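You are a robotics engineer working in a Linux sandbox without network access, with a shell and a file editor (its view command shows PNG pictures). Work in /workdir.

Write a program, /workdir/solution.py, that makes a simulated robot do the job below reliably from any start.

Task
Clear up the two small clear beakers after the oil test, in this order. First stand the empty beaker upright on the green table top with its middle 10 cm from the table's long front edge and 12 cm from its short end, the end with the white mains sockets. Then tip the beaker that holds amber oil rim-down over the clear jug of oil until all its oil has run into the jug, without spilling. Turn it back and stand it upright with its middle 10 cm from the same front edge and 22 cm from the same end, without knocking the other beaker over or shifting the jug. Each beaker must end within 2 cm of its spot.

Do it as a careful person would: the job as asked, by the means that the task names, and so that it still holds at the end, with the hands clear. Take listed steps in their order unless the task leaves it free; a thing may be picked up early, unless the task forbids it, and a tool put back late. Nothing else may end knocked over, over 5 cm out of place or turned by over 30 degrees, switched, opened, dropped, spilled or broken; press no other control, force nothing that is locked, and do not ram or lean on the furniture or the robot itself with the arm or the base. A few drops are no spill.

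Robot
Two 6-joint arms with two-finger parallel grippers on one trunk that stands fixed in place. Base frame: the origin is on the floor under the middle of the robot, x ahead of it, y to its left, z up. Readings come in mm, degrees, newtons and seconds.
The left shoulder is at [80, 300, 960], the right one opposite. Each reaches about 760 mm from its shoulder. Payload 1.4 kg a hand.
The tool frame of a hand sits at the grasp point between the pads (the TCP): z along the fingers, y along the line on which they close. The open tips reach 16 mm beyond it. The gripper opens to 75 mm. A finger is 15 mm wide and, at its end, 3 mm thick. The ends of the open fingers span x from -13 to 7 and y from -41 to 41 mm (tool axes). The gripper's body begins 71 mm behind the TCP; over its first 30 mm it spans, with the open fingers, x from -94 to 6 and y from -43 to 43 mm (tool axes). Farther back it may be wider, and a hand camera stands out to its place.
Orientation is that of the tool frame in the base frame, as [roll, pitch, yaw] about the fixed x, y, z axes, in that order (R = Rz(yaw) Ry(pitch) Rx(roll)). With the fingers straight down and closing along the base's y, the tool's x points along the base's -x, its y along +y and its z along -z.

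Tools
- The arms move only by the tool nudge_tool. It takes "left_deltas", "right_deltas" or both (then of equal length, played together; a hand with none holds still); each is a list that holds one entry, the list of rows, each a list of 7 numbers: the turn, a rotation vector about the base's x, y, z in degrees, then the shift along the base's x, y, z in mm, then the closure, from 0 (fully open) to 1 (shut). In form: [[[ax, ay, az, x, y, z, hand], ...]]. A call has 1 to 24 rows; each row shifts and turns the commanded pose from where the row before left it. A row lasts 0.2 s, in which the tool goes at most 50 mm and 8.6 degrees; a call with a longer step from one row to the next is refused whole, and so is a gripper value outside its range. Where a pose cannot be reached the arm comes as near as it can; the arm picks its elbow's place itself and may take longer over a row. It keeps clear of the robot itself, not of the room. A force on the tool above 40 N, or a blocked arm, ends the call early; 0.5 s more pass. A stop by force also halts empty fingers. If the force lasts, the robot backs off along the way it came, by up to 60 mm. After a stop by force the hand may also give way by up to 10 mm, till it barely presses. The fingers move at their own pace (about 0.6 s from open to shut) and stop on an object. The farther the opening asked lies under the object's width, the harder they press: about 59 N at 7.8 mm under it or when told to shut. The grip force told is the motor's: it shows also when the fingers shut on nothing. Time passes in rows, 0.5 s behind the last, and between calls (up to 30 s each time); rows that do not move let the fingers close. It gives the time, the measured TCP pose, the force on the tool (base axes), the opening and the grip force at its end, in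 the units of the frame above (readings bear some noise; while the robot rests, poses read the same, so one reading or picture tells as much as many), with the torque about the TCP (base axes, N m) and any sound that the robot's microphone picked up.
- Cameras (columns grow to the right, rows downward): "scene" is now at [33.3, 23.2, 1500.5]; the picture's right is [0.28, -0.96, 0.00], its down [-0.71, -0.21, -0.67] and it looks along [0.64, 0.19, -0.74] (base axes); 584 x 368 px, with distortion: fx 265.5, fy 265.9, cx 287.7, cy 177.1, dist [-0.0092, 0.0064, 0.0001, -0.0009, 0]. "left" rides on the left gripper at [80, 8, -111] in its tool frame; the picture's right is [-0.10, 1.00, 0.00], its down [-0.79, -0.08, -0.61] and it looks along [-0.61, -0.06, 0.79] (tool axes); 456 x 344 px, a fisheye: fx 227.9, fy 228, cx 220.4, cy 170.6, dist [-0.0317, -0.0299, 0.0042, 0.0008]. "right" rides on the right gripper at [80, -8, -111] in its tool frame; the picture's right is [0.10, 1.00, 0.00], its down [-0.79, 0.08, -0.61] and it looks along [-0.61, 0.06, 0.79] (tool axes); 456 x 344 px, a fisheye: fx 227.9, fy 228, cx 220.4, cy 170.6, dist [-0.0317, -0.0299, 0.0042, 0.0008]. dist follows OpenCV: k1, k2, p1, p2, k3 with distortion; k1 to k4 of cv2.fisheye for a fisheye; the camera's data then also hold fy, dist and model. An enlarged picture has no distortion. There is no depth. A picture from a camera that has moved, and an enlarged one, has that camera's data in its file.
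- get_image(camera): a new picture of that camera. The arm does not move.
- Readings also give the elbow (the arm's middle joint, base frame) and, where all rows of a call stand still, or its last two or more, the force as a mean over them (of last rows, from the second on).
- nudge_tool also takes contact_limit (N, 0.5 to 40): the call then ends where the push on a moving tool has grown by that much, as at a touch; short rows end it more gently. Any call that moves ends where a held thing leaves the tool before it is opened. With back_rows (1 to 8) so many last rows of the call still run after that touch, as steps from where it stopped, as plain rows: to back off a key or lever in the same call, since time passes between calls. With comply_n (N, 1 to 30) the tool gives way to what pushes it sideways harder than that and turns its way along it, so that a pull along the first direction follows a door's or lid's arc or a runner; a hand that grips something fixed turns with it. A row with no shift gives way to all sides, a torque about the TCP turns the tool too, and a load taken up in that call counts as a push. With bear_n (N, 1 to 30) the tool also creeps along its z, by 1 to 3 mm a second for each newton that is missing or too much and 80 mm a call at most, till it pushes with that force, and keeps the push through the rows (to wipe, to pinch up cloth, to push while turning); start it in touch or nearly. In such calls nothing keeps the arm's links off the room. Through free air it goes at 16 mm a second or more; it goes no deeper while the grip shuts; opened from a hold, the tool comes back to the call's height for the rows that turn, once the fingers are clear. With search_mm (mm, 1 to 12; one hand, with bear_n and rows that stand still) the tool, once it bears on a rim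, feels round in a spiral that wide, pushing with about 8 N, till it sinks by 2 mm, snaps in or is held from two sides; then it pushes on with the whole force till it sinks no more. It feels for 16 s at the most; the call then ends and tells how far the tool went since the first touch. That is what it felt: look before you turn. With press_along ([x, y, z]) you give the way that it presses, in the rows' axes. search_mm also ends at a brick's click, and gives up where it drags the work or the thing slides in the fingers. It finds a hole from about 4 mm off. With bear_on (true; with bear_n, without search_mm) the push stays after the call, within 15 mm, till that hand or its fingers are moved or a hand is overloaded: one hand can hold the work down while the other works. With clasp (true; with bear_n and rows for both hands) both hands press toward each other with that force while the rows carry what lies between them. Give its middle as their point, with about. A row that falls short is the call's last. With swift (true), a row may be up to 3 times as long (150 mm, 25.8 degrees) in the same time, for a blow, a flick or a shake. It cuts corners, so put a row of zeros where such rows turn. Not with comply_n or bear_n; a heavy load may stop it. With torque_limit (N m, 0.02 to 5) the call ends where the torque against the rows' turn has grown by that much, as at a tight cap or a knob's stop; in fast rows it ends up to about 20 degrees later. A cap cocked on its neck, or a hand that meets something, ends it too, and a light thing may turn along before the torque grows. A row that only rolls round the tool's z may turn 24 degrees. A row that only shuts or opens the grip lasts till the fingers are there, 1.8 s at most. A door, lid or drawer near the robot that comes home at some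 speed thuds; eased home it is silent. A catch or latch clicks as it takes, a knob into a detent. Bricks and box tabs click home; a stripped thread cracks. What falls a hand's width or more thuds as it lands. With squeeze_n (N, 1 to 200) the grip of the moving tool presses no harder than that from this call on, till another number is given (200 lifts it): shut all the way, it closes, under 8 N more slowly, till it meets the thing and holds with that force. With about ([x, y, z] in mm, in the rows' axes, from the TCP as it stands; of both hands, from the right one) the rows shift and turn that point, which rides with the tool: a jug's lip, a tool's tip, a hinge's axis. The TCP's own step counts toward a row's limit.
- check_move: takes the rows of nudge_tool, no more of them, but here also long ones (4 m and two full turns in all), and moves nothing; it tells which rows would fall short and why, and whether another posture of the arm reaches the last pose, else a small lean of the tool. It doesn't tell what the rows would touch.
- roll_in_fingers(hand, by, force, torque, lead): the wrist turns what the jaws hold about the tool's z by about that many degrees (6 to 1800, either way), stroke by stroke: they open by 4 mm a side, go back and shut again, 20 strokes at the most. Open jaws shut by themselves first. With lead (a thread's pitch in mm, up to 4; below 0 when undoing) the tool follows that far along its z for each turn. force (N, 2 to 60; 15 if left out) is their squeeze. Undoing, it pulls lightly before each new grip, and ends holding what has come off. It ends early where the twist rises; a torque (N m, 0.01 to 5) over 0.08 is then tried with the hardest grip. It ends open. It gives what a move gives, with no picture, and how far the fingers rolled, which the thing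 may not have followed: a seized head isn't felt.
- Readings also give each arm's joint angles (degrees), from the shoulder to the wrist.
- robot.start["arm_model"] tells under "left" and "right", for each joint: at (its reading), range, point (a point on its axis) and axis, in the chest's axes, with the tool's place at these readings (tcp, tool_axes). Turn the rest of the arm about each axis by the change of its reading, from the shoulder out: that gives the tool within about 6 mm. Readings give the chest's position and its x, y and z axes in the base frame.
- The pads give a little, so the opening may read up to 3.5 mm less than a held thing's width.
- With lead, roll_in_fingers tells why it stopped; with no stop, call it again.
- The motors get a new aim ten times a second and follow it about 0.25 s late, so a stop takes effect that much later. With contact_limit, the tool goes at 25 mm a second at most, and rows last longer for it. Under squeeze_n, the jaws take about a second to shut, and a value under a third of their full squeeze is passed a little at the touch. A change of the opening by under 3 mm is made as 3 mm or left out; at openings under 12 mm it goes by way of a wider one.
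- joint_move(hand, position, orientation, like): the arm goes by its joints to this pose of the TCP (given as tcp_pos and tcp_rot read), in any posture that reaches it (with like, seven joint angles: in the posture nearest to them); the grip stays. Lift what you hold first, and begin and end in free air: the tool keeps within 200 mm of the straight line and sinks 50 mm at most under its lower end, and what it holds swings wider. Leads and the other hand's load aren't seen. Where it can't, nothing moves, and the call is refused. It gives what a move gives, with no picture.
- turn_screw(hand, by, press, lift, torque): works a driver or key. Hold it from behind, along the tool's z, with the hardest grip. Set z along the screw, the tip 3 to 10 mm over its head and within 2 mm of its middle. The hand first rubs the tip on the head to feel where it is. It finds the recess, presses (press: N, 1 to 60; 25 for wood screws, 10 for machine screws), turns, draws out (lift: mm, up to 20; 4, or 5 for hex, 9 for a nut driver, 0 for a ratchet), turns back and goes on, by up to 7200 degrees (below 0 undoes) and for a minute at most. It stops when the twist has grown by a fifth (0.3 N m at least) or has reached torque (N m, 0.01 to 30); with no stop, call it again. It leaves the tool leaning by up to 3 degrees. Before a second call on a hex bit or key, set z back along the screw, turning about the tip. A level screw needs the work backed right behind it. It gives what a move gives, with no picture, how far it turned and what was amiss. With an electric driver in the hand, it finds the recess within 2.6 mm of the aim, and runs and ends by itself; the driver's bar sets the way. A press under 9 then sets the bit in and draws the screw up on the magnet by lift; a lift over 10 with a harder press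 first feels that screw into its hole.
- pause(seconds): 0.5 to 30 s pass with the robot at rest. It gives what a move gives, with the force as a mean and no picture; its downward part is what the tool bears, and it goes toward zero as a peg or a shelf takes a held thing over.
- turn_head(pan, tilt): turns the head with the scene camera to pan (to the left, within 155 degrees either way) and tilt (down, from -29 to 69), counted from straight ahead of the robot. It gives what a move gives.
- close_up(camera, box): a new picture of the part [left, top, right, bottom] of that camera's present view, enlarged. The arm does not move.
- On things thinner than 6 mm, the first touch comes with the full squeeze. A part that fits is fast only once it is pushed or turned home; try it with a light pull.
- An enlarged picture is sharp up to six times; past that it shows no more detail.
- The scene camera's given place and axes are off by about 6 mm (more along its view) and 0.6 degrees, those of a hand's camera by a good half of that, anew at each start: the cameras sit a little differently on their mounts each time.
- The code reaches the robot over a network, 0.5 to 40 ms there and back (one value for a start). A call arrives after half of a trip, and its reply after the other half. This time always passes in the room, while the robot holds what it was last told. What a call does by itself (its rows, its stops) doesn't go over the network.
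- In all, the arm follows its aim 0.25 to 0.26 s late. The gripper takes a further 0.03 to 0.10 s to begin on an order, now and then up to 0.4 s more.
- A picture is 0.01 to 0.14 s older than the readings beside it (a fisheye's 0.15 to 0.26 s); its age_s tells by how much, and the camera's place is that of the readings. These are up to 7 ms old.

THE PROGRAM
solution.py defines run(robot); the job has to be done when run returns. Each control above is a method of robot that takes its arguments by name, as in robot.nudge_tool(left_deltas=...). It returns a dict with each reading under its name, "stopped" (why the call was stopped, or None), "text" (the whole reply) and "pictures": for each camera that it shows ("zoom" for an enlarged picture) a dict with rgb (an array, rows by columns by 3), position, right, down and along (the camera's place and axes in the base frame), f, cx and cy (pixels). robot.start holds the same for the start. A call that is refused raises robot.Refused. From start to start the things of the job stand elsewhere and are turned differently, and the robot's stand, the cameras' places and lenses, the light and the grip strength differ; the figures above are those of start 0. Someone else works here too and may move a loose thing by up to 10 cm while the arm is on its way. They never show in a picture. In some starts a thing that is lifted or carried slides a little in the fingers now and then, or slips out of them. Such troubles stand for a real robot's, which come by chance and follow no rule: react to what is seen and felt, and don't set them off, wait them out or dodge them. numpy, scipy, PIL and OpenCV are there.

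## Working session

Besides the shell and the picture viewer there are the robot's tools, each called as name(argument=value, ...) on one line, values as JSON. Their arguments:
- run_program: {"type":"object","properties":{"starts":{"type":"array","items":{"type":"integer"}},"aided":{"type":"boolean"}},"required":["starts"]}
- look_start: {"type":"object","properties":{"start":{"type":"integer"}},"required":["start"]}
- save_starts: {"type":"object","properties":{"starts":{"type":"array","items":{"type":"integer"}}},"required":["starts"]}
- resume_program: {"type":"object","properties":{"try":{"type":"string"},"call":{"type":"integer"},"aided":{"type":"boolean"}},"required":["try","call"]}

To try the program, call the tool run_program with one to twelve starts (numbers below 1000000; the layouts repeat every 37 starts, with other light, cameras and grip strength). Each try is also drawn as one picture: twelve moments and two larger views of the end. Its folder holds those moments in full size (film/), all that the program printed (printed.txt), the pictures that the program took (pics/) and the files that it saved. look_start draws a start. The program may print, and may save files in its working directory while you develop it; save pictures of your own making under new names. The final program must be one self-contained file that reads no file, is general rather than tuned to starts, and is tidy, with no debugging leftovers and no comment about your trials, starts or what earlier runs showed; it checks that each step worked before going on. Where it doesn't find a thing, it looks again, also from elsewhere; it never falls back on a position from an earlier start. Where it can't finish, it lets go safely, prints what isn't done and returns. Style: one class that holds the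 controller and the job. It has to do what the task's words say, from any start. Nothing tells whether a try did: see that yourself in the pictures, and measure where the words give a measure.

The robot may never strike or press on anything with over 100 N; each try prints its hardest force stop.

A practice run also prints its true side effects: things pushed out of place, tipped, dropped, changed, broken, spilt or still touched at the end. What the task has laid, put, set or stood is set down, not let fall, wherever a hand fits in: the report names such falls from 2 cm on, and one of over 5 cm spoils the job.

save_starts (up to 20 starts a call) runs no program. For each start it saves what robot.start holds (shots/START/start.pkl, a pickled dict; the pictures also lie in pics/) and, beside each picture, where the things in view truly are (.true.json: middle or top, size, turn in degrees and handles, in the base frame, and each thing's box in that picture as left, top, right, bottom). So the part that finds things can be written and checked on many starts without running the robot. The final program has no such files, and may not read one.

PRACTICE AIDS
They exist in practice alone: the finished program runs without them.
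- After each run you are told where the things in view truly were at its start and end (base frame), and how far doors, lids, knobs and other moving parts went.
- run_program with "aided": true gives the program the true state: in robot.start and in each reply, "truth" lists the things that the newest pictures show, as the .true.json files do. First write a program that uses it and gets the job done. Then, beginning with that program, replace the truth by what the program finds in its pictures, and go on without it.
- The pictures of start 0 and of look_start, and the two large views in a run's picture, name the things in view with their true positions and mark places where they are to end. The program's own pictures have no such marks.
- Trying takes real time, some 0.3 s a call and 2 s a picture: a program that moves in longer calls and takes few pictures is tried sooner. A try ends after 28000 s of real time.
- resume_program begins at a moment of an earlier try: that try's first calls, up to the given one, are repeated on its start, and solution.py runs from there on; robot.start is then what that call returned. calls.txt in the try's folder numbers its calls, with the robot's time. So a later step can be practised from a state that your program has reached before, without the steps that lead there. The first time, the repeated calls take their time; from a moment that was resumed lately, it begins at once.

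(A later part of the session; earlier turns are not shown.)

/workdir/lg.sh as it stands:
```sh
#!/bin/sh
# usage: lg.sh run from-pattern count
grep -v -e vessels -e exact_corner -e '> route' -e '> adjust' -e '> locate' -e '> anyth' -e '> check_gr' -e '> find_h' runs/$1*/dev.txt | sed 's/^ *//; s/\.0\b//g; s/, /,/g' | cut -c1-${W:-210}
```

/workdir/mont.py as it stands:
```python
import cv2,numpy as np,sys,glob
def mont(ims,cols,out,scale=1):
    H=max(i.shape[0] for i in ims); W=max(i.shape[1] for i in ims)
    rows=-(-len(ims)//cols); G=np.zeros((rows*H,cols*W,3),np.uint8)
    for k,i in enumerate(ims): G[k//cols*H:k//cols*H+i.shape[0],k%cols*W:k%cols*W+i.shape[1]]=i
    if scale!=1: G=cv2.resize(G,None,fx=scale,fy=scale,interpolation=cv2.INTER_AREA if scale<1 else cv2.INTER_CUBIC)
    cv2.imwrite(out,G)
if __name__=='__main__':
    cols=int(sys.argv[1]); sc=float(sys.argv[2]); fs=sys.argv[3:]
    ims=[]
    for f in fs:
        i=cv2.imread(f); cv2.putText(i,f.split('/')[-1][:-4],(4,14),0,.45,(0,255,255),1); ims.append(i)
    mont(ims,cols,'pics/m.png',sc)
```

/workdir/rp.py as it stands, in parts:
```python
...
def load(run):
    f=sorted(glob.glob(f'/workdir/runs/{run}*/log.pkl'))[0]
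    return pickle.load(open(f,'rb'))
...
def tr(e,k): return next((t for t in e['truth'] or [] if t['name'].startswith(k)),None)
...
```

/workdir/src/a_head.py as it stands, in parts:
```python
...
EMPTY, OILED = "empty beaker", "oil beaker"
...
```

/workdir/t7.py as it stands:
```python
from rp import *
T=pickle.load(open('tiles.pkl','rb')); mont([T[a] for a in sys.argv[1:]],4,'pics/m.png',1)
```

```bash
cd /workdir; f(){ ./lg.sh 014_start$1 | sed 's/ z\[800,880\] t0//g; s/ z\[800,945\] t0//; s/ corner.*//; s/ op / /' | cut -c1-170; }; echo ---90; f 90 | grep -n -B16 -A3 -m1 "slipped out" ; echo ---94; f 94 | grep -B14 -A12 -m1 '!!' ; echo --- 83; f 83 | grep -B14 -m1 RAISE; echo --- 84;  f 84 | grep -B14 -A8 -m1 "come down"
```

```text
---90
136-< locate_hand None [-4.8,1.9,11.2] trim [-2.7,-5.1,4.5] 0.4s
137-. l 3 [18.7,-11.8,0.8] -> [468.7,206.4,862.2] 75.00 F [-2.9,1,2.2] t 96.70
138-. l 7 [0,0,0] -> [469.5,205.3,862.9] 69.90 F [-2.4,-0.6,2.1] t 99.00
139-. l 4 [-0.8,1.1,29.3] -> [463.5,206.1,882.9] 69.90 F [0.7,0.3,-3.4] t 100.30
140-. l 2 [5.2,0.3,9.3] -> [467.1,206.1,890.9] 69.90 F [1,0.4,-3] t 101.20
141-# 33 left G[489,-199] S[468,209] z[826,907] t1 O[520,365]
142-< check_grasp True ([44.2,-0.6,26.9],[-0.87,0.01,-0.49]) 0.4s
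143-> pour
144-# 34 scene G[489,-199] S[468,209] z[826,907] t1 O[520,365]
145-< anything_moved False j[515.2,370.7][691.8,131.4] e[492.7,-202.7][118.3,110.4] o[474.7,202.9][523.8,91.3]
146-> pour_plans left ([44.2,-0.6,26.9],[-0.87,0.01,-0.49])
147-< pour_plans 1.2/145 1.5/140 1.7/145 1.8/135 2/140 2.3/135 2.5/130 3/130 3.8/135 4.4/130 5.2/130 6/125 6.4/135 6.9/130 7.8/130 8.5/120
148-< route [471.9,204.2,898,-30,31.1] [494.1,212.9,898,39,30.5] [494.1,212.9,1059,39,30.5] [516.2,321.6,1059,48,30] [516.2,321.6,1059,48,30]
149-. l 19 [19.2,7.6,18.3] -> [490.5,212.5,916.1] 69.90 F [-2.2,3.2,-0.2] t 107.20
150-!! stopped in row 9 (left hand): the held thing left the tool; the commanded pose is now the measured one ()
151-. l 19 [21,111,154.1] -> [496.7,215.4,1011.4] 16.40 F [3,-2.7,1.1] t 110.50
152:RAISE Setback('the oil beaker slipped out of the fingers')
153-> park left
154-. l 7 [0,0,0] -> [496.5,214.5,1011.4] 75.00 F [-0.7,0.2,0.1] t 112.80
155-< route [501.3,212.6,1010,39.2,29.3] [200,560,1010,60,50] [200,560,1040,60,50] [200,560,1040,60,50] [200,560,1040,60,50]
---94
# 54 left G[429,-243] S[396,-88] O[440,147]
< locate_hand None [12.5,-5,-3.3] trim [0,1.5,-0.1] 0.4s
. l 4 [22.4,-9.4,0.8] -> [406.9,-89,853.6] 75.00 F [-2.2,3.7,0.2] t 134.90
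. l 2 [-2.8,2,-3.9] -> [404.1,-87.6,850] 75.00 F [-1.1,0.9,0.1] t 135.90
. l 7 [0,0,0] -> [404.4,-87.5,849.7] 68.50 F [-1.5,2,0.7] t 138.20
. l 4 [-0.3,-0.1,30.3] -> [400.2,-82,862.1] 68.50 F [-0.2,1,-3.1] t 139.50
. l 3 [3.9,-5.6,17.9] -> [403.6,-85.4,878.4] 69.20 F [-2.2,3.2,-3.6] t 140.60
# 55 left G[429,-243] S[403,-89] z[794,903] t19 O[440,147]
< check_grasp True ([50.2,-0.2,53.4],[-0.65,0.02,-0.76]) 0.4s
> pour
# 56 scene G[429,-243] S[403,-90] z[794,903] t19 O[440,147]
< anything_moved False j[430.7,169.6][532.1,106.8] e[426.5,-238.8][123.6,102.2] o[391.6,-82][280.6,67.5]
> set_down
< route [391.1,-80.4,898,-25,30.7] [391.1,-80.4,898,-25,30.7] [391.1,-80.4,898,-25,30.7] [514.1,-52,898,-10,30] [514.1,-52,898,-10,30]
!! stopped in row 9 (left hand): the held thing left the tool; the commanded pose is now the measured one ()
. l 9 [123,28.4,16.3] -> [528,-63.8,909.2] 55.50 F [-1.8,0.5,2] t 144.50
RAISE Setback('the left arm was stopped: stopped in row 9 (left hand): the held thing left the tool; the commanded pose is now the measured one')
> pour
# 57 scene G[429,-243] S[527,-54] O[440,147]
< anything_moved False j[430.7,169.6][532.1,106.8] e[426.5,-238.8][123.6,102.2] o[391.6,-82][280.6,67.5]
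> set_down
< route [515.5,-58.8,912.5,-10.6,28.2] [515.5,-58.8,912.5,-10.6,28.2] [515.5,-58.8,898,-10.6,28.2] [514.1,-52,898,-10,30] [514.1,-52,898,-10,30]
. l 3 [-1.4,6.8,-14.5] -> [525.6,-60,903.1] 0.00 F [3.9,-3.9,1.1] t 146.70
RAISE Setback('the oil beaker slipped out of the fingers')
> park left
. l 7 [0,0,0] -> [525.1,-60.5,902.8] 75.00 F [-0.4,-0.2,0] t 149.40
. l 10 [-97.9,18.4,60.3] -> [430.9,-40.8,953.1] 75.00 F [3.2,-2.1,0.3] t 152.00
--- 83
< locate_hand None [12.1,-19.4,2] trim [3.4,-1,-5.5] 0.4s
. r 3 [-3.4,-3.2,1.9] -> [439,-82.4,845.6] 74.90 F [-0.1,0.3,-5.6] t 31.10
. r 2 [3.1,2.5,9.4] -> [442.8,-79,854.6] 74.90 F [2.1,1.8,-1.9] t 32.00
. r 2 [-0.74,-0.92,0.42] -> [443.4,-78.6,857.5] 74.90 F [1.8,2.5,-1.8] t 33.00
. r 2 [-1.3,-1.3,-2.5] -> [442.1,-79.7,855.9] 74.90 F [2,1.4,-0.4] t 33.90
# 13 right G[505,-67] S[421,97] O[461,259]
< locate_hand None [7.3,-21.7,5.7] trim [3,1.7,-5.2] 0.4s
. r 3 [-4.8,-2.6,2.8] -> [435,-84.8,855.1] 74.90 F [0.2,0.3,-2.5] t 35.50
. r 2 [2.3,2.5,3.6] -> [437.2,-82.5,858] 74.90 F [-0.2,0.3,-2.7] t 36.40
# 14 right G[505,-67] S[421,97] O[461,259]
< locate_hand None [6.8,-22.7,8.3] trim [2.9,2.6,-5] 0.4s
. r 3 [21.6,-0.8,3.3] -> [461,-80.7,872.6] 74.90 F [-2.8,-1,0.6] t 38.00
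. r 2 [-2.2,-2.6,-11.3] -> [459,-83.5,860] 74.90 F [-2.4,-0.7,1.2] t 38.90
. r 7 [0,0,0] -> [458.7,-83.4,859] 0.00 F [-1.1,-1,1.4] t 43.70
RAISE Setback('the fingers did not get the empty beaker')
--- 84
< best_hand right  0.0s
> pick_up right empty beaker
< route [200,-561,1043.6,-60.6,49.3] [298.4,-275.6,1043.6,-12.8,39.6] [298.4,-275.6,1010,-12.8,39.6] [296.7,9.8,1010,-25,30] [296.7,9.8,913,-25,30]
. r 21 [96.7,570.8,-130.6] -> [298,13.9,919.1] 75.10 F [0.4,-4.3,0.4] t 31.50
# 13 scene G[393,-36] S[481,103] O[517,273]
< anything_moved False j[497.5,276.3][683.6,125.2] e[387.4,-32.5][375.5,14.8] o[473.5,104.9][512.4,101.1]
# 14 right G[393,-36] S[481,103] O[517,273]
< adjust_eye None [78.5,-7.5,-108.8]0.96 0.1s
. r 2 [-1.3,-4.1,-6.1] -> [296.9,9.4,912.9] 75.10 F [0.7,-0.9,1.3] t 33.10
# 15 right G[393,-36] S[481,103] O[517,273]
< locate_hand None [-10,19.6,4.7] trim [-2.6,-2.2,4.5] 1.0s
. r 6 [24.2,3.9,-45.2] -> [306.2,12.6,894.3] 75.10 F [-0.4,-0.1,1.5] t 35.30
. r 4 [14.9,0.7,-26.6] -> [306.2,12.5,894.4] 75.10 F [-0.4,0.6,1.5] t 36.00
. r 2 [0,0,45] -> [306.1,8.5,928.8] 75.10 F [0.3,2.6,-1.2] t 37.00
RAISE Setback('the right hand has come down on something')
> park right
< route [316.1,-11.1,1010,-24.8,30.7] [308.1,-235.5,1010,-12.4,40.3] [308.1,-235.5,1040,-12.4,40.3] [200,-560,1040,-60,50] [200,-560,1040,-60,50]
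. r 20 [-116.1,-548.9,115.9] -> [188.1,-540.2,1050.3] 75.10 F [1.3,2.9,-3.1] t 41.50
> park left
> survey
# 16 scene G[393,-36] S[481,103] O[517,273]
# 17 scene G[393,-36] S[481,103] O[517,273]
# 18 scene G[393,-36] S[481,103] O[517,273]
```

```bash
cd /workdir; f(){ ./lg.sh 014_start$1 | sed 's/ z\[800,880\] t0//g; s/ z\[800,945\] t0//; s/ corner.*//; s/ op / /' | cut -c1-190; }; f 62 | grep -v -e '^\. ' -e pour_plans -e best_hand -e 'find_handle' -e '> surv' -e adjust_eye| awk '/^#/{k=$4$5$6$7$8; if(k==p){next}; p=k} {print}' | head -90
```

```text
> park right
< route [397.5,-303.1,1010,-0.1,89.8] [200,-560,1010,-60,50] [200,-560,1040,-60,50] [200,-560,1040,-60,50] [200,-560,1040,-60,50]
> park left
< route [398,299.5,1010,-0.5,89.7] [200,560,1010,60,50] [200,560,1040,60,50] [200,560,1040,60,50] [200,560,1040,60,50]
> find_table
# 0 scene G[500,-211] S[445,-107] O[459,83]
< survey None j[482.8,105.6][413,138.6] e[516.2,-202.2][105.3,173.5] o[458.9,-97.9][209.5,115.7]
> pick_up right empty beaker
< route [200.6,-558.5,1037.3,-60.1,50.1] [429.6,-252.2,1037.3,30,30] [429.6,-252.2,1010,30,30] [429.6,-252.2,1010,30,30] [429.6,-252.2,913,30,30]
# 6 scene G[542,-166] S[445,-107] O[459,83]
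< anything_moved True j[482.8,105.6][413,138.6] e[556.7,-156.5][151.1,213.8] o[458.9,-97.9][209.5,115.7]
RAISE Setback('something on the table has been moved')
> park right
< route [432.2,-255.6,1010,29.6,29.4] [432.2,-255.6,1010,29.6,29.4] [432.2,-255.6,1040,29.6,29.4] [200,-560,1040,-60,50] [200,-560,1040,-60,50]
> park left
# 7 scene G[561,-146] S[445,-107] O[459,83]
< survey None j[483.1,105.8][413.2,138.7] e[575.7,-136.7][171,232.4] o[458.8,-97.8][209.6,115.4]
> pick_up right empty beaker
< route [200.2,-556.5,1034,-58.6,50.2] [359.3,-387.6,1034,-1.8,40.1] [359.3,-387.6,1010,-1.8,40.1] [518.3,-218.6,1010,55,30] [518.3,-218.6,913,55,30]
< anything_moved False j[483.1,105.8][413.2,138.7] e[575.7,-136.7][171,232.4] o[458.8,-97.8][209.6,115.4]
< locate_hand None [-14.7,-8.3,6.1] trim [-1.2,-0.5,2.2] 1.1s
< locate_hand None [-16.9,-11,4.3] trim [-1.7,-2.5,2.9] 0.4s
< locate_hand None [-17.3,-9.8,5.3] trim [-1.5,-2.2,2.6] 0.4s
< locate_hand None [-17.9,-9.9,5.4] trim [-1.6,-2.4,2.6] 0.4s
# 17 right G[562,-145] z[818,900] t1 S[445,-107] O[459,83]
< check_grasp True ([51.8,-0.2,31.8],[-0.87,-0,-0.49]) 0.4s
> set_down
< route [576.2,-135.8,898,54.8,30.2] [509.6,-211.6,898,52.4,30.1] [509.6,-211.6,898,52.4,30.1] [443,-187.3,898,50,30] [443,-187.3,898,50,30]
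# 18 scene G[434,-197] z[844,932] t4 S[445,-107] O[459,83]
< anything_moved False j[483.1,105.8][413.2,138.7] e[575.7,-136.7][171,232.4] o[458.8,-97.8][209.6,115.4]
< check_grasp False ([51.8,-0.2,31.8],[-0.87,-0,-0.49]) 0.4s
# 20 right G[426,-197] z[826,913] t4 S[445,-107] O[459,83]
< check_grasp True ([49.6,0.2,32.5],[-0.84,-0.02,-0.54]) 0.4s
> touch_down right 859.28
> park right
< route [378.6,-264.6,1010,49.9,33.4] [200,-560,1010,-60,50] [200,-560,1040,-60,50] [200,-560,1040,-60,50] [200,-560,1040,-60,50]
> park left
# 21 scene G[435,-195] S[445,-107] O[459,83]
< survey None j[482.8,106.2][413.6,138.3] e[449.6,-185.8][121.6,106.6] o[459,-97.9][209.5,115.6]
> pick_up left oil beaker
< route [200.1,561.6,1040.4,60.3,49.6] [280.3,390.6,1040.4,55.2,39.8] [280.3,390.6,1010,55.2,39.8] [360.5,-80.5,1010,-10,30] [360.5,-80.5,913,-10,30]
< anything_moved False j[482.8,106.2][413.6,138.3] e[449.6,-185.8][121.6,106.6] o[459,-97.9][209.5,115.6]
< locate_hand None [-12.4,-14.5,-4] trim [3.6,2.1,-6.2] 1.0s
< locate_hand None [-10.8,-12,-1.8] trim [3.8,1.7,-6.4] 0.4s
< locate_hand None [-11.6,-11.9,-1.4] trim [4.1,0.3,-6.7] 0.4s
< locate_hand None [-11.5,-11.7,-1] trim [3.9,0.6,-6.5] 0.4s
# 31 left G[435,-195] S[446,-108] z[801,882] t0 O[459,83]
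< check_grasp True ([69,-1.1,42.3],[-0.87,0.02,-0.49]) 0.4s
> pour
< anything_moved False j[482.8,106.2][413.6,138.3] e[449.6,-185.8][121.6,106.6] o[459,-97.9][209.5,115.6]
> set_down
< route [459.1,-98.6,973,-10.4,30.5] [387.2,-12.9,973,-57.7,30.3] [387.2,-12.9,973,-57.7,30.3] [415.2,272.7,973,-45,30] [415.2,272.7,898,-45,30]
# 33 scene G[435,-195] S[404,262] z[813,899] t4 O[513,167]
< anything_moved True j[545.4,178.2][485.8,200.6] e[449.6,-185.8][121.6,106.6] o[459,-97.9][209.5,115.6]
< route [415.3,276.2,902.7,-44.4,29.7] [364.8,169.5,902.7,15.3,29.8] [364.8,169.5,898,15.3,29.8] [414.2,62.7,898,15,30] [414.2,62.7,898,15,30]
# 35 scene G[435,-195] S[405,54] z[823,907] t3 O[513,167]
< anything_moved False j[545.4,178.2][485.8,200.6] e[449.6,-185.8][121.6,106.6] o[459,-97.9][209.5,115.6]
< check_grasp True ([68.9,-0.5,44.6],[-0.87,0.01,-0.5]) 0.4s
# 37 left G[435,-195] S[399,53] z[835,918] t2 O[513,167]
< check_grasp True ([69.1,-0.5,45],[-0.87,0.01,-0.49]) 0.4s
> touch_down left 882.31
> park left
< route [314.1,35.9,1010,15.5,30] [307.1,148,1010,7.7,40] [307.1,148,1040,7.7,40] [200,560,1040,60,50] [200,560,1040,60,50]
> park right
# 38 scene G[435,-195] S[404,51] O[513,167]
< survey None j[545.8,178.6][486.2,201.1] e[449.6,-185.7][121.6,106.7] o[419.7,60.3][367.6,75.5]
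> pick_up left oil beaker
< route [199.2,555.7,1044.2,60.3,50.2] [309.6,153.6,1044.2,2.6,40.1] [309.6,153.6,1010,2.6,40.1] [320,51.6,1010,5,30] [320,51.6,913,5,30]
< anything_moved False j[545.8,178.6][486.2,201.1] e[449.6,-185.7][121.6,106.7] o[419.7,60.3][367.6,75.5]
< locate_hand None [-18.6,-12,-6.3] trim [3.4,2.6,-5.8] 1.1s
< locate_hand None [-16.1,-11.8,-7] trim [3.5,1,-5.8] 0.4s
< locate_hand None [-17,-12.3,-4.7] trim [3.2,0.6,-5.4] 0.4s
< locate_hand None [-13.4,-12.2,-5] trim [3.6,1,-6.1] 0.4s
# 48 left G[435,-195] S[402,51] z[827,908] t1 O[513,167]
< check_grasp True ([43.6,-0.9,26.9],[-0.85,0.02,-0.52]) 0.4s
> pour
< anything_moved False j[545.8,178.6][486.2,201.1] e[449.6,-185.7][121.6,106.7] o[419.7,60.3][367.6,75.5]
< route [417.9,60.5,898,4.8,30.4] [534.3,43.3,898,6.9,30.2] [534.3,43.3,1059,6.9,30.2] [550.6,226.1,1059,-51,30] [550.6,226.1,1059,-51,30]
# 50 left G[435,-195] S[543,216] z[998,1087] t6 O[513,167]
< check_grasp True ([44.8,-1.8,29.2],[-0.88,0.02,-0.48]) 0.4s
< anything_moved False j[545.8,178.6][486.2,201.1] e[449.6,-185.7][121.6,106.7] o[419.7,60.3][367.6,75.5]
# 52 left G[435,-195] S[538,228] z[989,1102] t49 O[513,167]
PEEK tilt 46.73 49 true-plan [4.1,-1.4,2.1] dir [-0.05,-1,0]
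# 54 left G[435,-195] S[525,164] z[1038,1149] t138 O[513,167]
PEEK tilt 137.20 138 true-plan [-5.9,-22.3,5.4] dir [-0.06,-1,-0]
# 56 left G[435,-195] S[525,163] z[1038,1149] t138 O[513,167]
PEEK tilt 137.20 138 true-plan [-5.9,-23.3,5.4] dir [-0.06,-1,-0]
> set_down
< route [550.9,227.2,1061.3,-50.9,31.8] [497.2,19.9,1061.3,-30.4,30.9] [497.2,19.9,898,-30.4,30.9] [443.4,-87.4,898,-70,30] [443.4,-87.4,898,-70,30]
# 58 scene G[435,-195] S[436,-96] z[831,915] t3 O[513,167]
```

```bash
cd /workdir; grep -n -e squeeze -e "left the" runs/014_start90/calls.txt | cut -c1-200; sed -n 84,95p runs/014_start90/calls.txt | cut -c1-260; ls runs/014_start90; grep -h "op 6\|op 7[0-3]" runs/01[134]*/dev.txt | grep " 7 \[0" | sed 's/.* op //; s/ F.*//' | sort -n | tr '\n' ' '; for r in runs/00[89]*/dev.txt runs/01[0134]*/dev.txt; do echo -n "$(echo $r | cut -c6-17): "; grep "< check_grasp" $r | sed 's/.*(\[//; s/\],\[.*//' | awk -F, '{printf "%d/%d ", $1,$3}'; echo; done
```

```text
84 100.3 s nudge_tool
85 101.2 s nudge_tool
86 101.2 s close_up
87 101.6 s close_up
88 107.2 s nudge_tool
89 110.5 s nudge_tool
90 112.8 s nudge_tool
91 116.4 s nudge_tool
92 117.4 s turn_head
93 117.4 s get_image
94 117.5 s close_up
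95 117.5 s close_up
calls.txt
dev.txt
film
film.png
log.pkl
pics
printed.txt
solution.py
67.10 67.50 67.70 67.80 68.00 68.20 68.30 68.30 68.30 68.40 68.50 68.50 68.50 68.50 68.60 68.60 68.60 68.60 68.80 68.80 68.80 68.80 68.90 68.90 68.90 68.90 68.90 68.90 68.90 68.90 69.00 69.00 69.00 69.10 69.20 69.20 69.20 69.30 69.30 69.40 69.50 69.50 69.50 69.50 69.50 69.60 69.70 69.70 69.70 69.70 69.70 69.80 69.80 69.80 69.90 69.90 70.00 00[89]*/dev.: 
010_start2/d: 35/26 35/27 37/15 39/15 34/16 34/16 38/25 38/25 
011_start37/: 
011_start44/: 36/26 35/26 35/28 40/23 40/25 40/24 
011_start45/: 38/25 38/25 38/25 37/26 37/26 37/26 37/26 37/26 37/26 
011_start50/: 39/26 39/26 39/26 34/28 34/28 34/28 35/29 35/29 36/26 
011_start56/: 38/23 38/23 38/23 36/29 35/24 35/23 
011_start62/: 36/26 36/26 36/26 37/28 37/22 36/25 
011_start67/: 36/24 37/20 37/21 38/19 38/22 38/21 
011_start71/: 36/24 36/26 36/26 33/19 33/19 33/20 35/26 35/25 35/28 
013_start37/: 46/25 46/25 45/25 48/24 49/21 49/21 45/26 45/26 45/24 
013_start40/: 47/26 46/26 46/23 41/31 41/31 41/31 41/31 41/31 41/31 
013_start44/: 45/27 45/26 45/26 49/27 49/28 49/28 
013_start50/: 47/28 46/28 47/28 46/26 46/26 47/24 
013_start62/: 44/27 44/27 45/26 55/27 55/27 41/14 45/26 51/30 51/31 
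013_start69/: 47/25 47/26 49/26 45/26 46/26 46/24 
014_start40/: 48/29 48/29 48/28 43/24 44/24 44/24 42/21 
014_start62/: 51/31 51/31 49/32 69/42 68/44 69/45 43/26 44/29 47/26 46/26 46/23 47/16 46/24 
014_start78/: 45/25 45/27 45/31 72/44 72/44 72/44 42/32 37/28 37/28 31/30 
014_start83/: 46/21 48/22 47/25 44/27 43/28 43/17 39/28 
014_start84/: 45/26 45/26 47/25 45/25 47/24 47/23 44/23 
014_start85/: 45/27 46/29 45/29 45/25 39/26 39/26 37/33 
014_start88/: 47/28 48/33 47/35 46/25 46/25 49/17 49/17 45/27 48/20 47/18 
014_start90/: 49/25 49/24 48/24 44/26 
014_start91/: 49/42 49/41 48/41 55/32 57/31 57/31 45/36 
014_start94/: 45/26 46/26 44/27 50/53 44/25 43/23 44/28 44/28 grep: runs/00[89]*/dev.txt: No such file or directory
```

```bash
cd /workdir; f(){ ./lg.sh 014_start$1 | sed 's/ z\[800,880\] t0//g; s/ z\[800,945\] t0//; s/ corner.*//; s/ op / /' | cut -c1-150; }; for s in 78 91; do echo --- $s; f $s | grep -e '^> ' -e check_grasp -e '^#.* z\[' -e '^\. .* 6[0-9]\.[0-9]0 F' | grep -v -e surv -e park -e best_ -e plans -e touch | sed 's/ F \[.*\]//' | awk '/^\. . 2 \[0,0,-4/{next}{print}' | head -52; done
```

```text
--- 78
> find_table
> pick_up right empty beaker
. r 7 [0,0,0] -> [493.4,29.2,859.1] 68.60 t 31.60
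. r 4 [-0.7,-0.6,30.1] -> [489.6,25.1,872.3] 68.60 t 32.90
. r 3 [3.1,3.5,16.9] -> [492.5,28.9,888] 68.60 t 34.00
# 12 right G[493,24] z[827,908] t1 S[468,188] O[502,352]
< check_grasp True ([45.5,1.2,25.1],[-0.87,-0.02,-0.5]) 0.4s
> set_down
. r 15 [-17.9,-225.6,16.6] -> [477.7,-192.2,911.4] 68.60 t 38.20
# 13 scene G[478,-193] z[853,935] t2 S[468,188] O[502,352]
# 14 right G[478,-193] z[853,935] t2 S[468,188] O[502,352]
< check_grasp True ([45.2,0.7,27.2],[-0.87,-0,-0.49]) 0.5s
. r 3 [-4.2,-4.8,-22.1] -> [474.2,-197.8,898.5] 68.60 t 40.40
. r 2 [-0.7,0.8,-9.2] -> [473.4,-197.7,887.5] 68.60 t 41.30
# 15 right G[473,-199] z[831,911] t0 S[468,188] O[502,352]
< check_grasp True ([45.3,2.3,31.8],[-0.88,-0.02,-0.47]) 0.4s
. r 3 [-6,1.2,-16] -> [469,-196.6,871.7] 68.60 t 42.80
. r 2 [0,0,7.6] -> [473.1,-196.4,859] 68.60 t 49.20
> pick_up left oil beaker
. l 7 [0,0,0] -> [469.8,185.9,855.1] 69.50 t 77.00
. l 4 [-1.3,0.8,29.7] -> [465.3,189.1,874.2] 69.50 t 78.40
. l 2 [3.2,-2.4,10.6] -> [468.3,186.1,884.4] 69.50 t 79.90
# 26 left G[479,-201] S[467,188] z[800,881] t0 O[502,352]
< check_grasp True ([72.2,0.2,44.2],[-0.89,0,-0.46]) 0.4s
> pour
# 27 scene G[479,-201] S[467,188] z[800,881] t0 O[502,352]
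> set_down
. l 4 [10.9,-20.9,14.7] -> [479.6,167.3,906.1] 69.50 t 82.70
# 28 scene G[479,-201] S[479,170] z[821,903] t1 O[502,352]
# 29 left G[479,-201] S[479,170] z[821,903] t1 O[502,352]
< check_grasp True ([72.7,-0.1,44.5],[-0.89,0.01,-0.45]) 0.4s
. l 3 [-6.9,-3.1,10] -> [474.9,162,909.7] 69.50 t 84.80
. l 2 [-2.2,2.2,6.4] -> [474.4,162.8,918.5] 69.50 t 85.70
. l 2 [-1.7,1.4,-2.4] -> [471.8,164.6,915.5] 69.50 t 86.60
# 30 left G[479,-201] S[473,167] z[829,914] t3 O[502,352]
< check_grasp True ([72.2,-0,44.4],[-0.88,0,-0.47]) 0.3s
. l 3 [2.2,-0.3,-19.8] -> [474,165.6,903.4] 69.50 t 88.00
. l 2 [-0,-1.3,-7.7] -> [472.7,165.1,893.9] 69.50 t 89.00
. l 2 [0,0,7.8] -> [478.9,160.6,885.5] 69.50 t 94.50
> pick_up left oil beaker
. l 7 [0,0,0] -> [480.6,160.5,854.4] 68.80 t 125.20
. l 4 [-0.2,0.3,30.1] -> [476.7,163.1,872.4] 68.80 t 126.50
. l 3 [3.7,-2.3,12.1] -> [480.7,160.9,883.2] 68.80 t 127.70
# 41 left G[479,-201] S[480,163] z[827,908] t0 O[502,352]
< check_grasp True ([42.6,-1.3,32.6],[-0.84,0.02,-0.54]) 0.3s
> pour
# 42 scene G[479,-201] S[480,163] z[828,908] t0 O[502,352]
. l 23 [36.5,137.8,177.8] -> [521.1,293.1,1070.4] 68.50 t 134.40
. l 4 [-3.9,5.6,-9.4] -> [516.7,299.9,1063.2] 68.50 t 135.70
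# 43 left G[479,-201] S[519,299] z[1008,1096] t5 O[502,352]
< check_grasp True ([37.9,-0.2,28.7],[-0.77,0.02,-0.63]) 0.4s
# 44 scene G[479,-201] S[519,299] z[1008,1096] t5 O[502,352]
--- 91
> find_table
> pick_up right empty beaker
. r 7 [0,0,0] -> [549.6,-120.7,865.1] 68.90 t 29.10
. r 4 [-0.3,0.4,30] -> [547.7,-121.9,880] 68.90 t 30.50
. r 3 [1.6,1.6,15.1] -> [549.6,-120.5,895.1] 69.20 t 31.60
# 12 right G[559,-122] z[807,903] t10 S[457,-53] O[502,160]
< check_grasp True ([49.1,-1.5,42.2],[-0.78,0.03,-0.63]) 0.4s
> set_down
. r 18 [-81.7,-73.8,17.4] -> [473.6,-191.1,923.6] 69.20 t 36.40
# 13 scene G[483,-203] z[837,938] t15 S[457,-53] O[502,160]
# 14 right G[483,-203] z[837,938] t15 S[457,-53] O[502,160]
< check_grasp True ([49.9,-1.8,41.9],[-0.8,0.04,-0.6]) 0.5s
. r 5 [-8.8,-0.9,-14] -> [460.4,-193.8,905.8] 69.20 t 38.90
. r 2 [4.4,1.8,3.8] -> [464,-191.8,909] 69.20 t 39.90
# 15 right G[468,-201] z[828,918] t8 S[457,-53] O[502,160]
< check_grasp True ([48.6,-1.2,41.7],[-0.76,0.02,-0.65]) 0.4s
. r 3 [3.4,-1.2,-20.4] -> [468,-192.3,895.4] 69.20 t 41.40
. r 2 [-0.6,-0.7,-6.8] -> [466.6,-192.7,888.4] 69.20 t 42.30
. r 2 [0,0,9.4] -> [476.6,-189.3,878.8] 69.20 t 48.80
> pick_up left oil beaker
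. l 7 [0,0,0] -> [456.7,-64,867.2] 68.90 t 77.70
. l 4 [-0.3,0.4,30.2] -> [452.7,-59.1,877.2] 68.90 t 79.00
. l 3 [3.7,-4.5,20.2] -> [457.2,-63.4,897.1] 68.90 t 80.20
# 26 left G[480,-199] S[458,-56] z[817,902] t3 O[502,160]
< check_grasp True ([55.9,-2.3,32.5],[-0.83,0.03,-0.56]) 0.4s
> pour
# 27 scene G[480,-199] S[458,-56] z[817,902] t3 O[502,160]
. l 15 [30,58.1,173.7] -> [489.9,-9.7,1076.7] 68.90 t 85.50
. l 15 [22.4,220,-5.9] -> [510.7,211.3,1076.8] 68.90 t 89.00
. l 4 [1.6,-1,-6] -> [510.9,210.3,1073.5] 68.90 t 90.30
# 28 left G[480,-199] S[506,216] z[999,1087] t5 O[502,160]
< check_grasp True ([57.3,-1.3,31.3],[-0.86,0.01,-0.51]) 0.4s
# 29 scene G[480,-199] S[506,216] z[999,1087] t5 O[502,160]
. l 14 [1.4,-0.1,-5.3] -> [513.2,209.6,1062.6] 68.90 t 94.50
# 30 left G[480,-199] S[510,233] z[976,1104] t44 O[502,160]
# 31 scene G[480,-199] S[510,233] z[976,1104] t44 O[502,160]
. l 23 [-5,-18.7,-27.6] -> [507.9,192,1040.3] 68.90 t 99.80
. l 23 [-5.1,-27,52.9] -> [503.6,168.4,1095.5] 68.60 t 104.90
# 32 left G[480,-199] S[510,185] z[1045,1172] t131 O[502,160]
# 33 scene G[480,-199] S[510,185] z[1045,1172] t131 O[502,160]
# 34 left G[480,-199] S[509,184] z[1045,1172] t130 O[502,160]
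# 35 scene G[480,-199] S[509,184] z[1045,1172] t130 O[502,160]
. l 18 [7.1,35.1,-47.8] -> [511.9,198.1,1039.8] 68.60 t 119.60
. l 17 [0.4,12.2,31] -> [513.6,213.2,1071.5] 68.60 t 123.60
> set_down
. l 17 [56,-194.5,-49.7] -> [567.4,18.9,1015.6] 68.30 t 127.70
. l 16 [-91.8,-127.1,-105.8] -> [478.5,-109.4,928.7] 68.30 t 131.40
# 36 scene G[480,-199] S[479,-102] z[846,947] t14 O[502,160]
# 37 left G[480,-199] S[479,-101] z[846,947] t14 O[502,160]
< check_grasp False ([57.3,-1.3,31.3],[-0.86,0.01,-0.51]) 0.4s
. l 3 [-0.5,-0.5,-21.7] -> [475.1,-109.3,903.2] 68.30 t 133.60
. l 2 [2.9,-0.6,3.8] -> [477.4,-110.2,904.8] 68.30 t 134.50
```

```bash
cd /workdir; cat > t18.py <<'E'
from rp import *
for f in sorted(glob.glob('runs/01[134]*/log.pkl')):
    L=pickle.load(open(f,'rb')); out=f[5:-8]+': '; prev=None
    for e in L:
        m=e['me']; h=m['holder']
        if not h: 
            if prev: out+='| '
            prev=None; continue
        t=tr(e,'grad' if m['held']==EMPTY else 'spray')
        if not t or t['tilt']>25: continue
        s=e['state']; d=s[h+'_tcp_pos'][2]-m['offset'][h][2]-t['centre'][2]+40
        k=f"{d:.0f}/{t['tilt']:.0f}"
        if prev is None: out+=f"{m['held'][0]} {s[h+'_opening']} {s[h+'_grip_force']}N "
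        if prev is None or abs(d-prev[0])>4 or abs(t['tilt']-prev[1])>4: out+=k+' '
        prev=(d,t['tilt'])
    print(out)
E
python3 t18.py
```

```text
011_start37: 
011_start44: e 68.5 27.6N 46/1 | o 69.0 27.9N 48/1 56/4 52/4 | 
011_start45: e 68.3 25.9N 47/0 | o 68.3 27.5N 47/0 41/13 | o 68.9 25.8N 48/0 | 
011_start50: e 69.0 27.2N 49/0 45/3 | e 68.0 26.3N 47/0 42/3 | o 68.7 28.1N 46/1 41/1 46/1 | 
011_start56: e 67.7 28.9N 46/0 43/8 | o 68.5 26.7N 47/0 | 
011_start62: e 68.2 28.5N 46/0 | o 68.9 28.6N 48/1 43/4 | 
011_start67: e 69.2 27.1N 45/0 | o 67.8 28.0N 46/0 48/4 | 
011_start71: e 68.6 25.9N 47/1 | o 67.5 27.0N 43/0 46/5 | o 69.3 31.3N 46/0 38/2 | 
013_start37: e 68.8 29.2N 54/0 | o 68.4 28.2N 57/1 | o 69.5 25.9N 54/1 | 
013_start40: e 68.6 28.8N 55/0 | o 69.7 25.4N 52/0 87/2 77/0 78/9 75/3 | 
013_start44: e 69.2 28.0N 54/1 | o 70.0 26.2N 54/1 59/4 | 
013_start50: e 69.7 28.3N 57/0 | o 69.7 30.1N 51/0 | 
013_start62: e 69.1 27.6N 54/0 | o 67.1 26.9N 64/0 60/4 | e 69.8 26.8N 61/0 | 
013_start69: e 69.2 29.3N 57/1 | o 69.5 27.1N 55/1 | 
014_start40: e 68.8 28.6N 57/1 | o 69.8 27.0N 53/0 49/3 43/5 | 
014_start62: e 69.1 28.9N 61/1 | o 69.8 30.1N 81/0 87/4 76/3 | o 69.3 29.2N 54/1 63/6 | o 68.9 28.6N 54/1 | 
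014_start78: e 68.6 29.3N 53/1 | o 69.5 29.5N 82/0 | o 68.8 29.5N 53/0 49/5 46/11 46/3 | 
014_start83: e 69.6 31.4N 54/1 | o 68.9 25.7N 54/1 41/8 48/9 | 
014_start84: e 68.8 26.3N 56/0 45/7 | o 69.7 31.0N 55/1 58/8 56/3 | 
014_start85: e 69.9 26.2N 55/1 | o 68.9 28.1N 54/0 44/8 51/8 | 
014_start88: e 69.8 26.9N 56/1 | o 69.8 30.1N 55/1 | o 69.4 25.6N 55/1 | 
014_start90: e 68.5 28.8N 57/0 61/0 | o 69.9 29.2N 53/1 | 
014_start91: e 69.2 30.2N 66/10 62/15 61/8 | o 68.9 28.7N 65/3 59/5 61/14 | 
014_start94: e 69.5 26.0N 53/0 47/2 | o 69.2 30.3N 74/19 113/0 | o 68.6 27.3N 53/1 | 
```

```bash
cd /workdir; grep -n -e " 7[3-9]\.[0-9] s" runs/014_start78/calls.txt; grep -e " 9[5-9]\.[0-9] s" runs/014_start90/calls.txt; cat > solution.py <<'E'
import numpy as np
SQ=30
def run(robot):
    def go(rows,**k):
        r=robot.nudge_tool(left_deltas=[[[0,0,0,*map(float,d),1.0] for d in rows]],**k)
        t=[t for t in robot.close_up(camera='left',box=[100,50,300,250])['truth'] if t['name']=='spray beaker']
        print(r['clock'],r['left_tcp_pos'],r['left_opening'],r['left_grip_force'],r['stopped'],[(x['foot_top_z'],x['tilt']) for x in t])
    go([(0,0,0)]*7,squeeze_n=SQ)
    go([(-.4,.3,9.9)]*3+[(0,0,0)])
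    go([(3.2,-2.4,10.6),(0,0,0)])
    go([(0,0,0)]*3)
    go([(0,0,10)]*3+[(0,0,0)])
E
```

```text
64:64 73.2 s nudge_tool
65:65 73.2 s close_up
66:66 74.7 s nudge_tool
67:67 77.0 s nudge_tool
68:68 78.4 s nudge_tool
69:69 79.9 s nudge_tool
80 95.1 s nudge_tool
81 95.1 s close_up
82 96.7 s nudge_tool
83 99.0 s nudge_tool
```

resume_program(try="014_start78", call=66, aided=true)

```text
start 78: the program ran to its end; ended at 82 s after 10 calls; force stops 0; side effects: spray beaker is still touched; picture: runs/015_start78/film.png
truly, at the start (base frame, mm): graduated beaker middle [493.0, 25.0, 840.0], turned 59.0 degrees; green table top top [500.0, 50.0, 800.0], turned -90.0 degrees; spray beaker middle [468.0, 188.0, 840.0], turned 177.0 degrees; oil jug middle [502.0, 352.0, 872.0], turned 163.0 degrees; tare key middle [688.0, -146.0, 842.0], slid to -0.0 (shut 0.0, open 2.0); parts scale middle [772.0, -100.0, 829.0], turned -90.0 degrees; socket latch button middle [750.0, 285.0, 883.0], slid to -0.0 (shut 0.0, open 4.0)
truly, at the end (base frame, mm): graduated beaker middle [479.0, -201.0, 840.0], turned 32.0 degrees; green table top top [500.0, 50.0, 800.0], turned -90.0 degrees; spray beaker middle [469.0, 188.0, 869.0], turned 173.0 degrees; oil jug middle [502.0, 352.0, 872.0], turned 163.0 degrees; test key middle [758.0, 161.0, 863.0], slid to -0.0 (shut 0.0, open 2.0); socket latch button middle [750.0, 285.0, 883.0], slid to -0.0 (shut 0.0, open 4.0); power key middle [758.0, 106.0, 863.0], slid to -0.0 (shut 0.0, open 2.0); ohm key middle [807.0, 132.0, 863.0], slid to -0.0 (shut 0.0, open 2.0); tare key middle [688.0, -146.0, 842.0], slid to -0.0 (shut 0.0, open 2.0); parts scale middle [772.0, -100.0, 829.0], turned -90.0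 degrees
truly, parts that move: tare key slides from 0 (shut) to 2 (open) mm: -0 at the start, -0 to -0 on the way, -0 at the end; socket latch button slides from 0 (shut) to 4 (open) mm: -0 at the start, -0 to -0 on the way, -0 at the end; power key slides from 0 (shut) to 2 (open) mm: -0 at the start, -0 to -0 on the way, -0 at the end; test key slides from 0 (shut) to 2 (open) mm: -0 at the start, -0 to -0 on the way, -0 at the end; ohm key slides from 0 (shut) to 2 (open) mm: -0 at the start, -0 to -0 on the way, -0 at the end
77.0 [469.6, 185.7, 855.0] 69.5 30.6 None [([800.0, 880.0], 0)]
78.4 [464.8, 189.3, 873.8] 69.5 30.8 None [([817.0, 900.0], 2)]
79.8 [468.7, 186.4, 885.6] 69.8 27.1 None [([800.0, 881.0], 1)]
81.0 [468.8, 186.4, 885.6] 69.8 27.0 None [([800.0, 881.0], 1)]
82.3 [470.0, 186.5, 914.2] 69.8 27.0 None [([828.0, 910.0], 1)]
```

```bash
cd /workdir; sed -i 's/^SQ=30/SQ=200/' solution.py
```

```text
(no output)
```

resume_program(try="014_start78", call=66, aided=true)

```text
start 78: the program ran to its end; ended at 82 s after 10 calls; force stops 0; side effects: spray beaker is still touched; picture: runs/016_start78/film.png
truly, at the start (base frame, mm): graduated beaker middle [493.0, 25.0, 840.0], turned 59.0 degrees; green table top top [500.0, 50.0, 800.0], turned -90.0 degrees; spray beaker middle [468.0, 188.0, 840.0], turned 177.0 degrees; oil jug middle [502.0, 352.0, 872.0], turned 163.0 degrees; tare key middle [688.0, -146.0, 842.0], slid to -0.0 (shut 0.0, open 2.0); parts scale middle [772.0, -100.0, 829.0], turned -90.0 degrees; socket latch button middle [750.0, 285.0, 883.0], slid to -0.0 (shut 0.0, open 4.0)
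truly, at the end (base frame, mm): graduated beaker middle [479.0, -201.0, 840.0], turned 32.0 degrees; green table top top [500.0, 50.0, 800.0], turned -90.0 degrees; spray beaker middle [468.0, 187.0, 898.0], turned 177.0 degrees; oil jug middle [502.0, 352.0, 872.0], turned 163.0 degrees; test key middle [758.0, 161.0, 863.0], slid to -0.0 (shut 0.0, open 2.0); socket latch button middle [750.0, 285.0, 883.0], slid to -0.0 (shut 0.0, open 4.0); power key middle [758.0, 106.0, 863.0], slid to -0.0 (shut 0.0, open 2.0); ohm key middle [807.0, 132.0, 863.0], slid to -0.0 (shut 0.0, open 2.0); tare key middle [688.0, -146.0, 842.0], slid to -0.0 (shut 0.0, open 2.0); parts scale middle [772.0, -100.0, 829.0], turned -90.0 degrees
truly, parts that move: tare key slides from 0 (shut) to 2 (open) mm: -0 at the start, -0 to -0 on the way, -0 at the end; socket latch button slides from 0 (shut) to 4 (open) mm: -0 at the start, -0 to -0 on the way, -0 at the end; test key slides from 0 (shut) to 2 (open) mm: -0 at the start, -0 to -0 on the way, -0 at the end; power key slides from 0 (shut) to 2 (open) mm: -0 at the start, -0 to -0 on the way, -0 at the end; ohm key slides from 0 (shut) to 2 (open) mm: -0 at the start, -0 to -0 on the way, -0 at the end
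76.8 [469.8, 185.8, 854.9] 69.3 59.9 None [([800.0, 880.0], 0)]
78.2 [465.4, 188.6, 874.3] 69.3 60.1 None [([818.0, 900.0], 2)]
79.1 [467.8, 186.5, 884.6] 69.3 60.0 None [([827.0, 910.0], 2)]
80.2 [467.9, 186.5, 884.7] 69.3 59.9 None [([827.0, 910.0], 2)]
81.6 [469.5, 186.9, 914.3] 69.3 59.9 None [([857.0, 940.0], 2)]
```

```bash
cd /workdir; f(){ ./lg.sh 014_start$1 | sed 's/ z\[800,880\] t0//g; s/ z\[800,945\] t0//; s/ corner.*//; s/ op / /; s/ F \[.*\]//' | cut -c1-150; }; for s in 83 84; do echo --- $s; f $s | awk '/pick_up/{on=1} on{print} /RAISE/{if(on) exit}' | grep -v '^\. '; done; for s in 90 94; do echo --- $s; f $s | grep -B4 "RAISE.*camera" | grep -e '^#' -e locate -e anyth| cut -c1-140; done; python3 t6.py 014; 
```

```text
--- 83
> pick_up right empty beaker
< route [200,-559.5,1039.2,-59.9,49.9] [326,-260,1039.2,-30,39.9] [326,-260,1010,-30,39.9] [352,-60.6,1010,0,30] [352,-60.6,913,0,30]
# 6 scene G[452,-58] S[421,97] O[461,259]
< anything_moved False j[474.4,251.1][572.2,97.6] e[452,-60.6][260.5,75.4] o[419.2,94.2][415.3,42.5]
# 7 right G[452,-58] S[421,97] O[461,259]
< adjust_eye None [81.2,-8.4,-112]0.96 0.1s
# 8 right G[452,-58] S[421,97] O[461,259]
< locate_hand None [13.7,-0.8,-6.4] trim [0.8,2.3,-1.4] 1.0s
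# 9 right G[505,-67] S[421,97] O[461,259]
< locate_hand None [14,-13.5,1.8] trim [3.9,-0.2,-6.4] 0.4s
# 10 right G[505,-67] S[421,97] O[461,259]
< locate_hand None [16.3,-14.7,1.1] trim [3.1,-1.6,-4.9] 0.4s
# 11 right G[505,-67] S[421,97] O[461,259]
< locate_hand None [15.2,-16.2,1.2] trim [2.4,-3.1,-3.5] 0.4s
# 12 right G[505,-67] S[421,97] O[461,259]
< locate_hand None [12.1,-19.4,2] trim [3.4,-1,-5.5] 0.4s
# 13 right G[505,-67] S[421,97] O[461,259]
< locate_hand None [7.3,-21.7,5.7] trim [3,1.7,-5.2] 0.4s
# 14 right G[505,-67] S[421,97] O[461,259]
< locate_hand None [6.8,-22.7,8.3] trim [2.9,2.6,-5] 0.4s
RAISE Setback('the fingers did not get the empty beaker')
--- 84
> pick_up right empty beaker
< route [199.8,-561.5,1037.6,-60,50.3] [355.3,-210.3,1037.6,-22.5,40.1] [355.3,-210.3,1010,-22.5,40.1] [410.8,-59,1010,15,30] [410.8,-59,913,15,30]
# 6 scene G[433,-26] S[481,103] O[517,273]
< anything_moved False j[495.7,277.4][685.1,123.2] e[507.4,-33.1][374.4,134.9] o[473.5,105][512.8,101]
# 7 right G[428,-25] S[481,103] O[517,273]
< adjust_eye None [78.5,-7.5,-108.8]0.96 0.1s
# 8 right G[428,-25] S[481,103] O[517,273]
RAISE Setback("the hand's camera does not show the empty beaker where it should be")
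--- 90
# 7 right G[483,35] S[470,208] O[520,365]
# 8 right G[483,35] S[470,208] O[520,365]
--- 94
# 8 right G[480,-194] S[396,-88] O[440,147]
< locate_hand None [-0.8,-6.8,-6.7] trim [-0.1,-2.1,0.2] 1.0s
# 9 right G[433,-153] S[396,-88] O[440,147]
# 21 left G[433,-153] S[396,-88] O[440,147]
# 22 left G[433,-153] S[396,-88] O[440,147]
192 pics 95 s; rms [1.38 1.24 1.04 0.79 0.36] held [ 1.52 -0.26 -3.87 -1.05] [5.92 1.37 9.03 4.18] shares [0.66 0.25 0.35 0.59]
440#38cNone[0.8,0.4,0.0]0.50 462#17H[2,0,-8,1]0.79 462#19cNone[0.6,0.8,0.2]0.51 462#31H[1,0,-27,0]0.91 462#36H[2,0,-27,0]0.80 462#37H[2,0,-27,-1]0.77 478#26H[-1,0,-29,1]0.92 478#29H[0,1,-28,-2]0.94 478#30H[-1,0,-28,0]0.95 478#43H[20,-1,3,-7]0.60 478#52cNone[0.6,0.5,0.8]0.49 478#53H[11,0,10,-11]0.79 483#8F[53,10,-8,3,-4]0.83 483#9[1,6,0,0,2]0.64 483#13[-5,-5,4,2,0]0.62 483#14[-5,-6,6,3,0]0.58 483#42cNone[0.4,0.6,0.6]0.49 483#51H[-7,4,7,-1]0.59 484#8lNone[0.6,1.0,0.2]0.54 484#29cNone[0.6,0.0,0.4]0.45 484#43cNone[0.4,0.4,0.4]0.42 484#53H[-2,-1,3,-9]0.81 485#28cNone[0.4,0.8,0.0]0.49 485#37cNone[0.6,0.4,0.6]0.56 485#38H[10,0,4,-1]0.75 488#29H[11,0,-3,0]0.67 488#38H[-10,-3,1,3]0.59 488#39H[-9,-3,1,3]0.78 488#53H[-8,-3,2,1]0.68 490#8lNone[0.8,0.2,0.2]0.53 491#12H[12,-2,-11,-9]0.84 491#14H[11,-2,-11,-7]0.78 491#15H[12,-1,-10,-10]0.83 491#26H[-2,-1,-12,-1]0.87 491#28H[9,-5,-16,-5]0.69 491#37cNone[0.8,0.2,0.2]0.54 491#38H[9,0,-5,-14]0.70 494#9lNone[0.7,0.0,0.6]0.60 494#22lNone[0.6,0.2,1.0]0.53 494#41cNone[0.4,0.9,0.4]0.52 494#55H[20,1,-17,-17]0.89
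```

```bash
cd /workdir; python3 t7.py 478#43 478#52 483#51 484#43 484#53 485#37 488#29 488#38 488#39 491#28 491#37 483#9; for k in "78 43" "88 29" "88 38" "88 39" "91 28" "83 51" "84 53"; do set -- $k; grep -A1 "# $2 " runs/014_start$1/dev.txt | sed 's/^ *//; s/\.0\b//g; s/, /,/g; s/ z\[800,880\] t0//g; s/ z\[800,945\] t0//' | tr '\n' ' '; echo; done
```

```text
# 43 left G[479,-201] S[519,299] z[1008,1096] t5 O[502,352] < check_grasp True ([37.9,-0.2,28.7],[-0.77,0.02,-0.63]) 0.4s 
# 29 left G[480,-251] S[494,260] z[1009,1092] t2 O[482,306] < check_grasp True ([46.5,-0.2,25.3],[-0.85,0.02,-0.53]) 0.4s 
# 38 left G[480,-251] S[482,-150] z[838,920] t1 O[482,306] < check_grasp True ([49.6,-2.8,17.5],[-0.89,0.03,-0.45]) 0.4s 
# 39 left G[480,-251] S[484,-156] z[821,905] t2 O[482,306] < check_grasp True ([49.6,-3,17.9],[-0.89,0.05,-0.45]) 0.4s 
# 28 left G[480,-199] S[506,216] z[999,1087] t5 O[502,160] < check_grasp True ([57.3,-1.3,31.3],[-0.86,0.01,-0.51]) 0.4s 
# 51 left G[479,-199] S[481,-91] z[843,938] t9 O[461,259] < check_grasp True ([43.3,3.8,17],[-0.85,-0.04,-0.52]) 0.4s 
# 53 left G[477,-294] S[485,-189] z[823,908] t3 O[517,273] < check_grasp True ([44.4,-1,23.6],[-0.77,0.03,-0.63]) 0.4s 
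```

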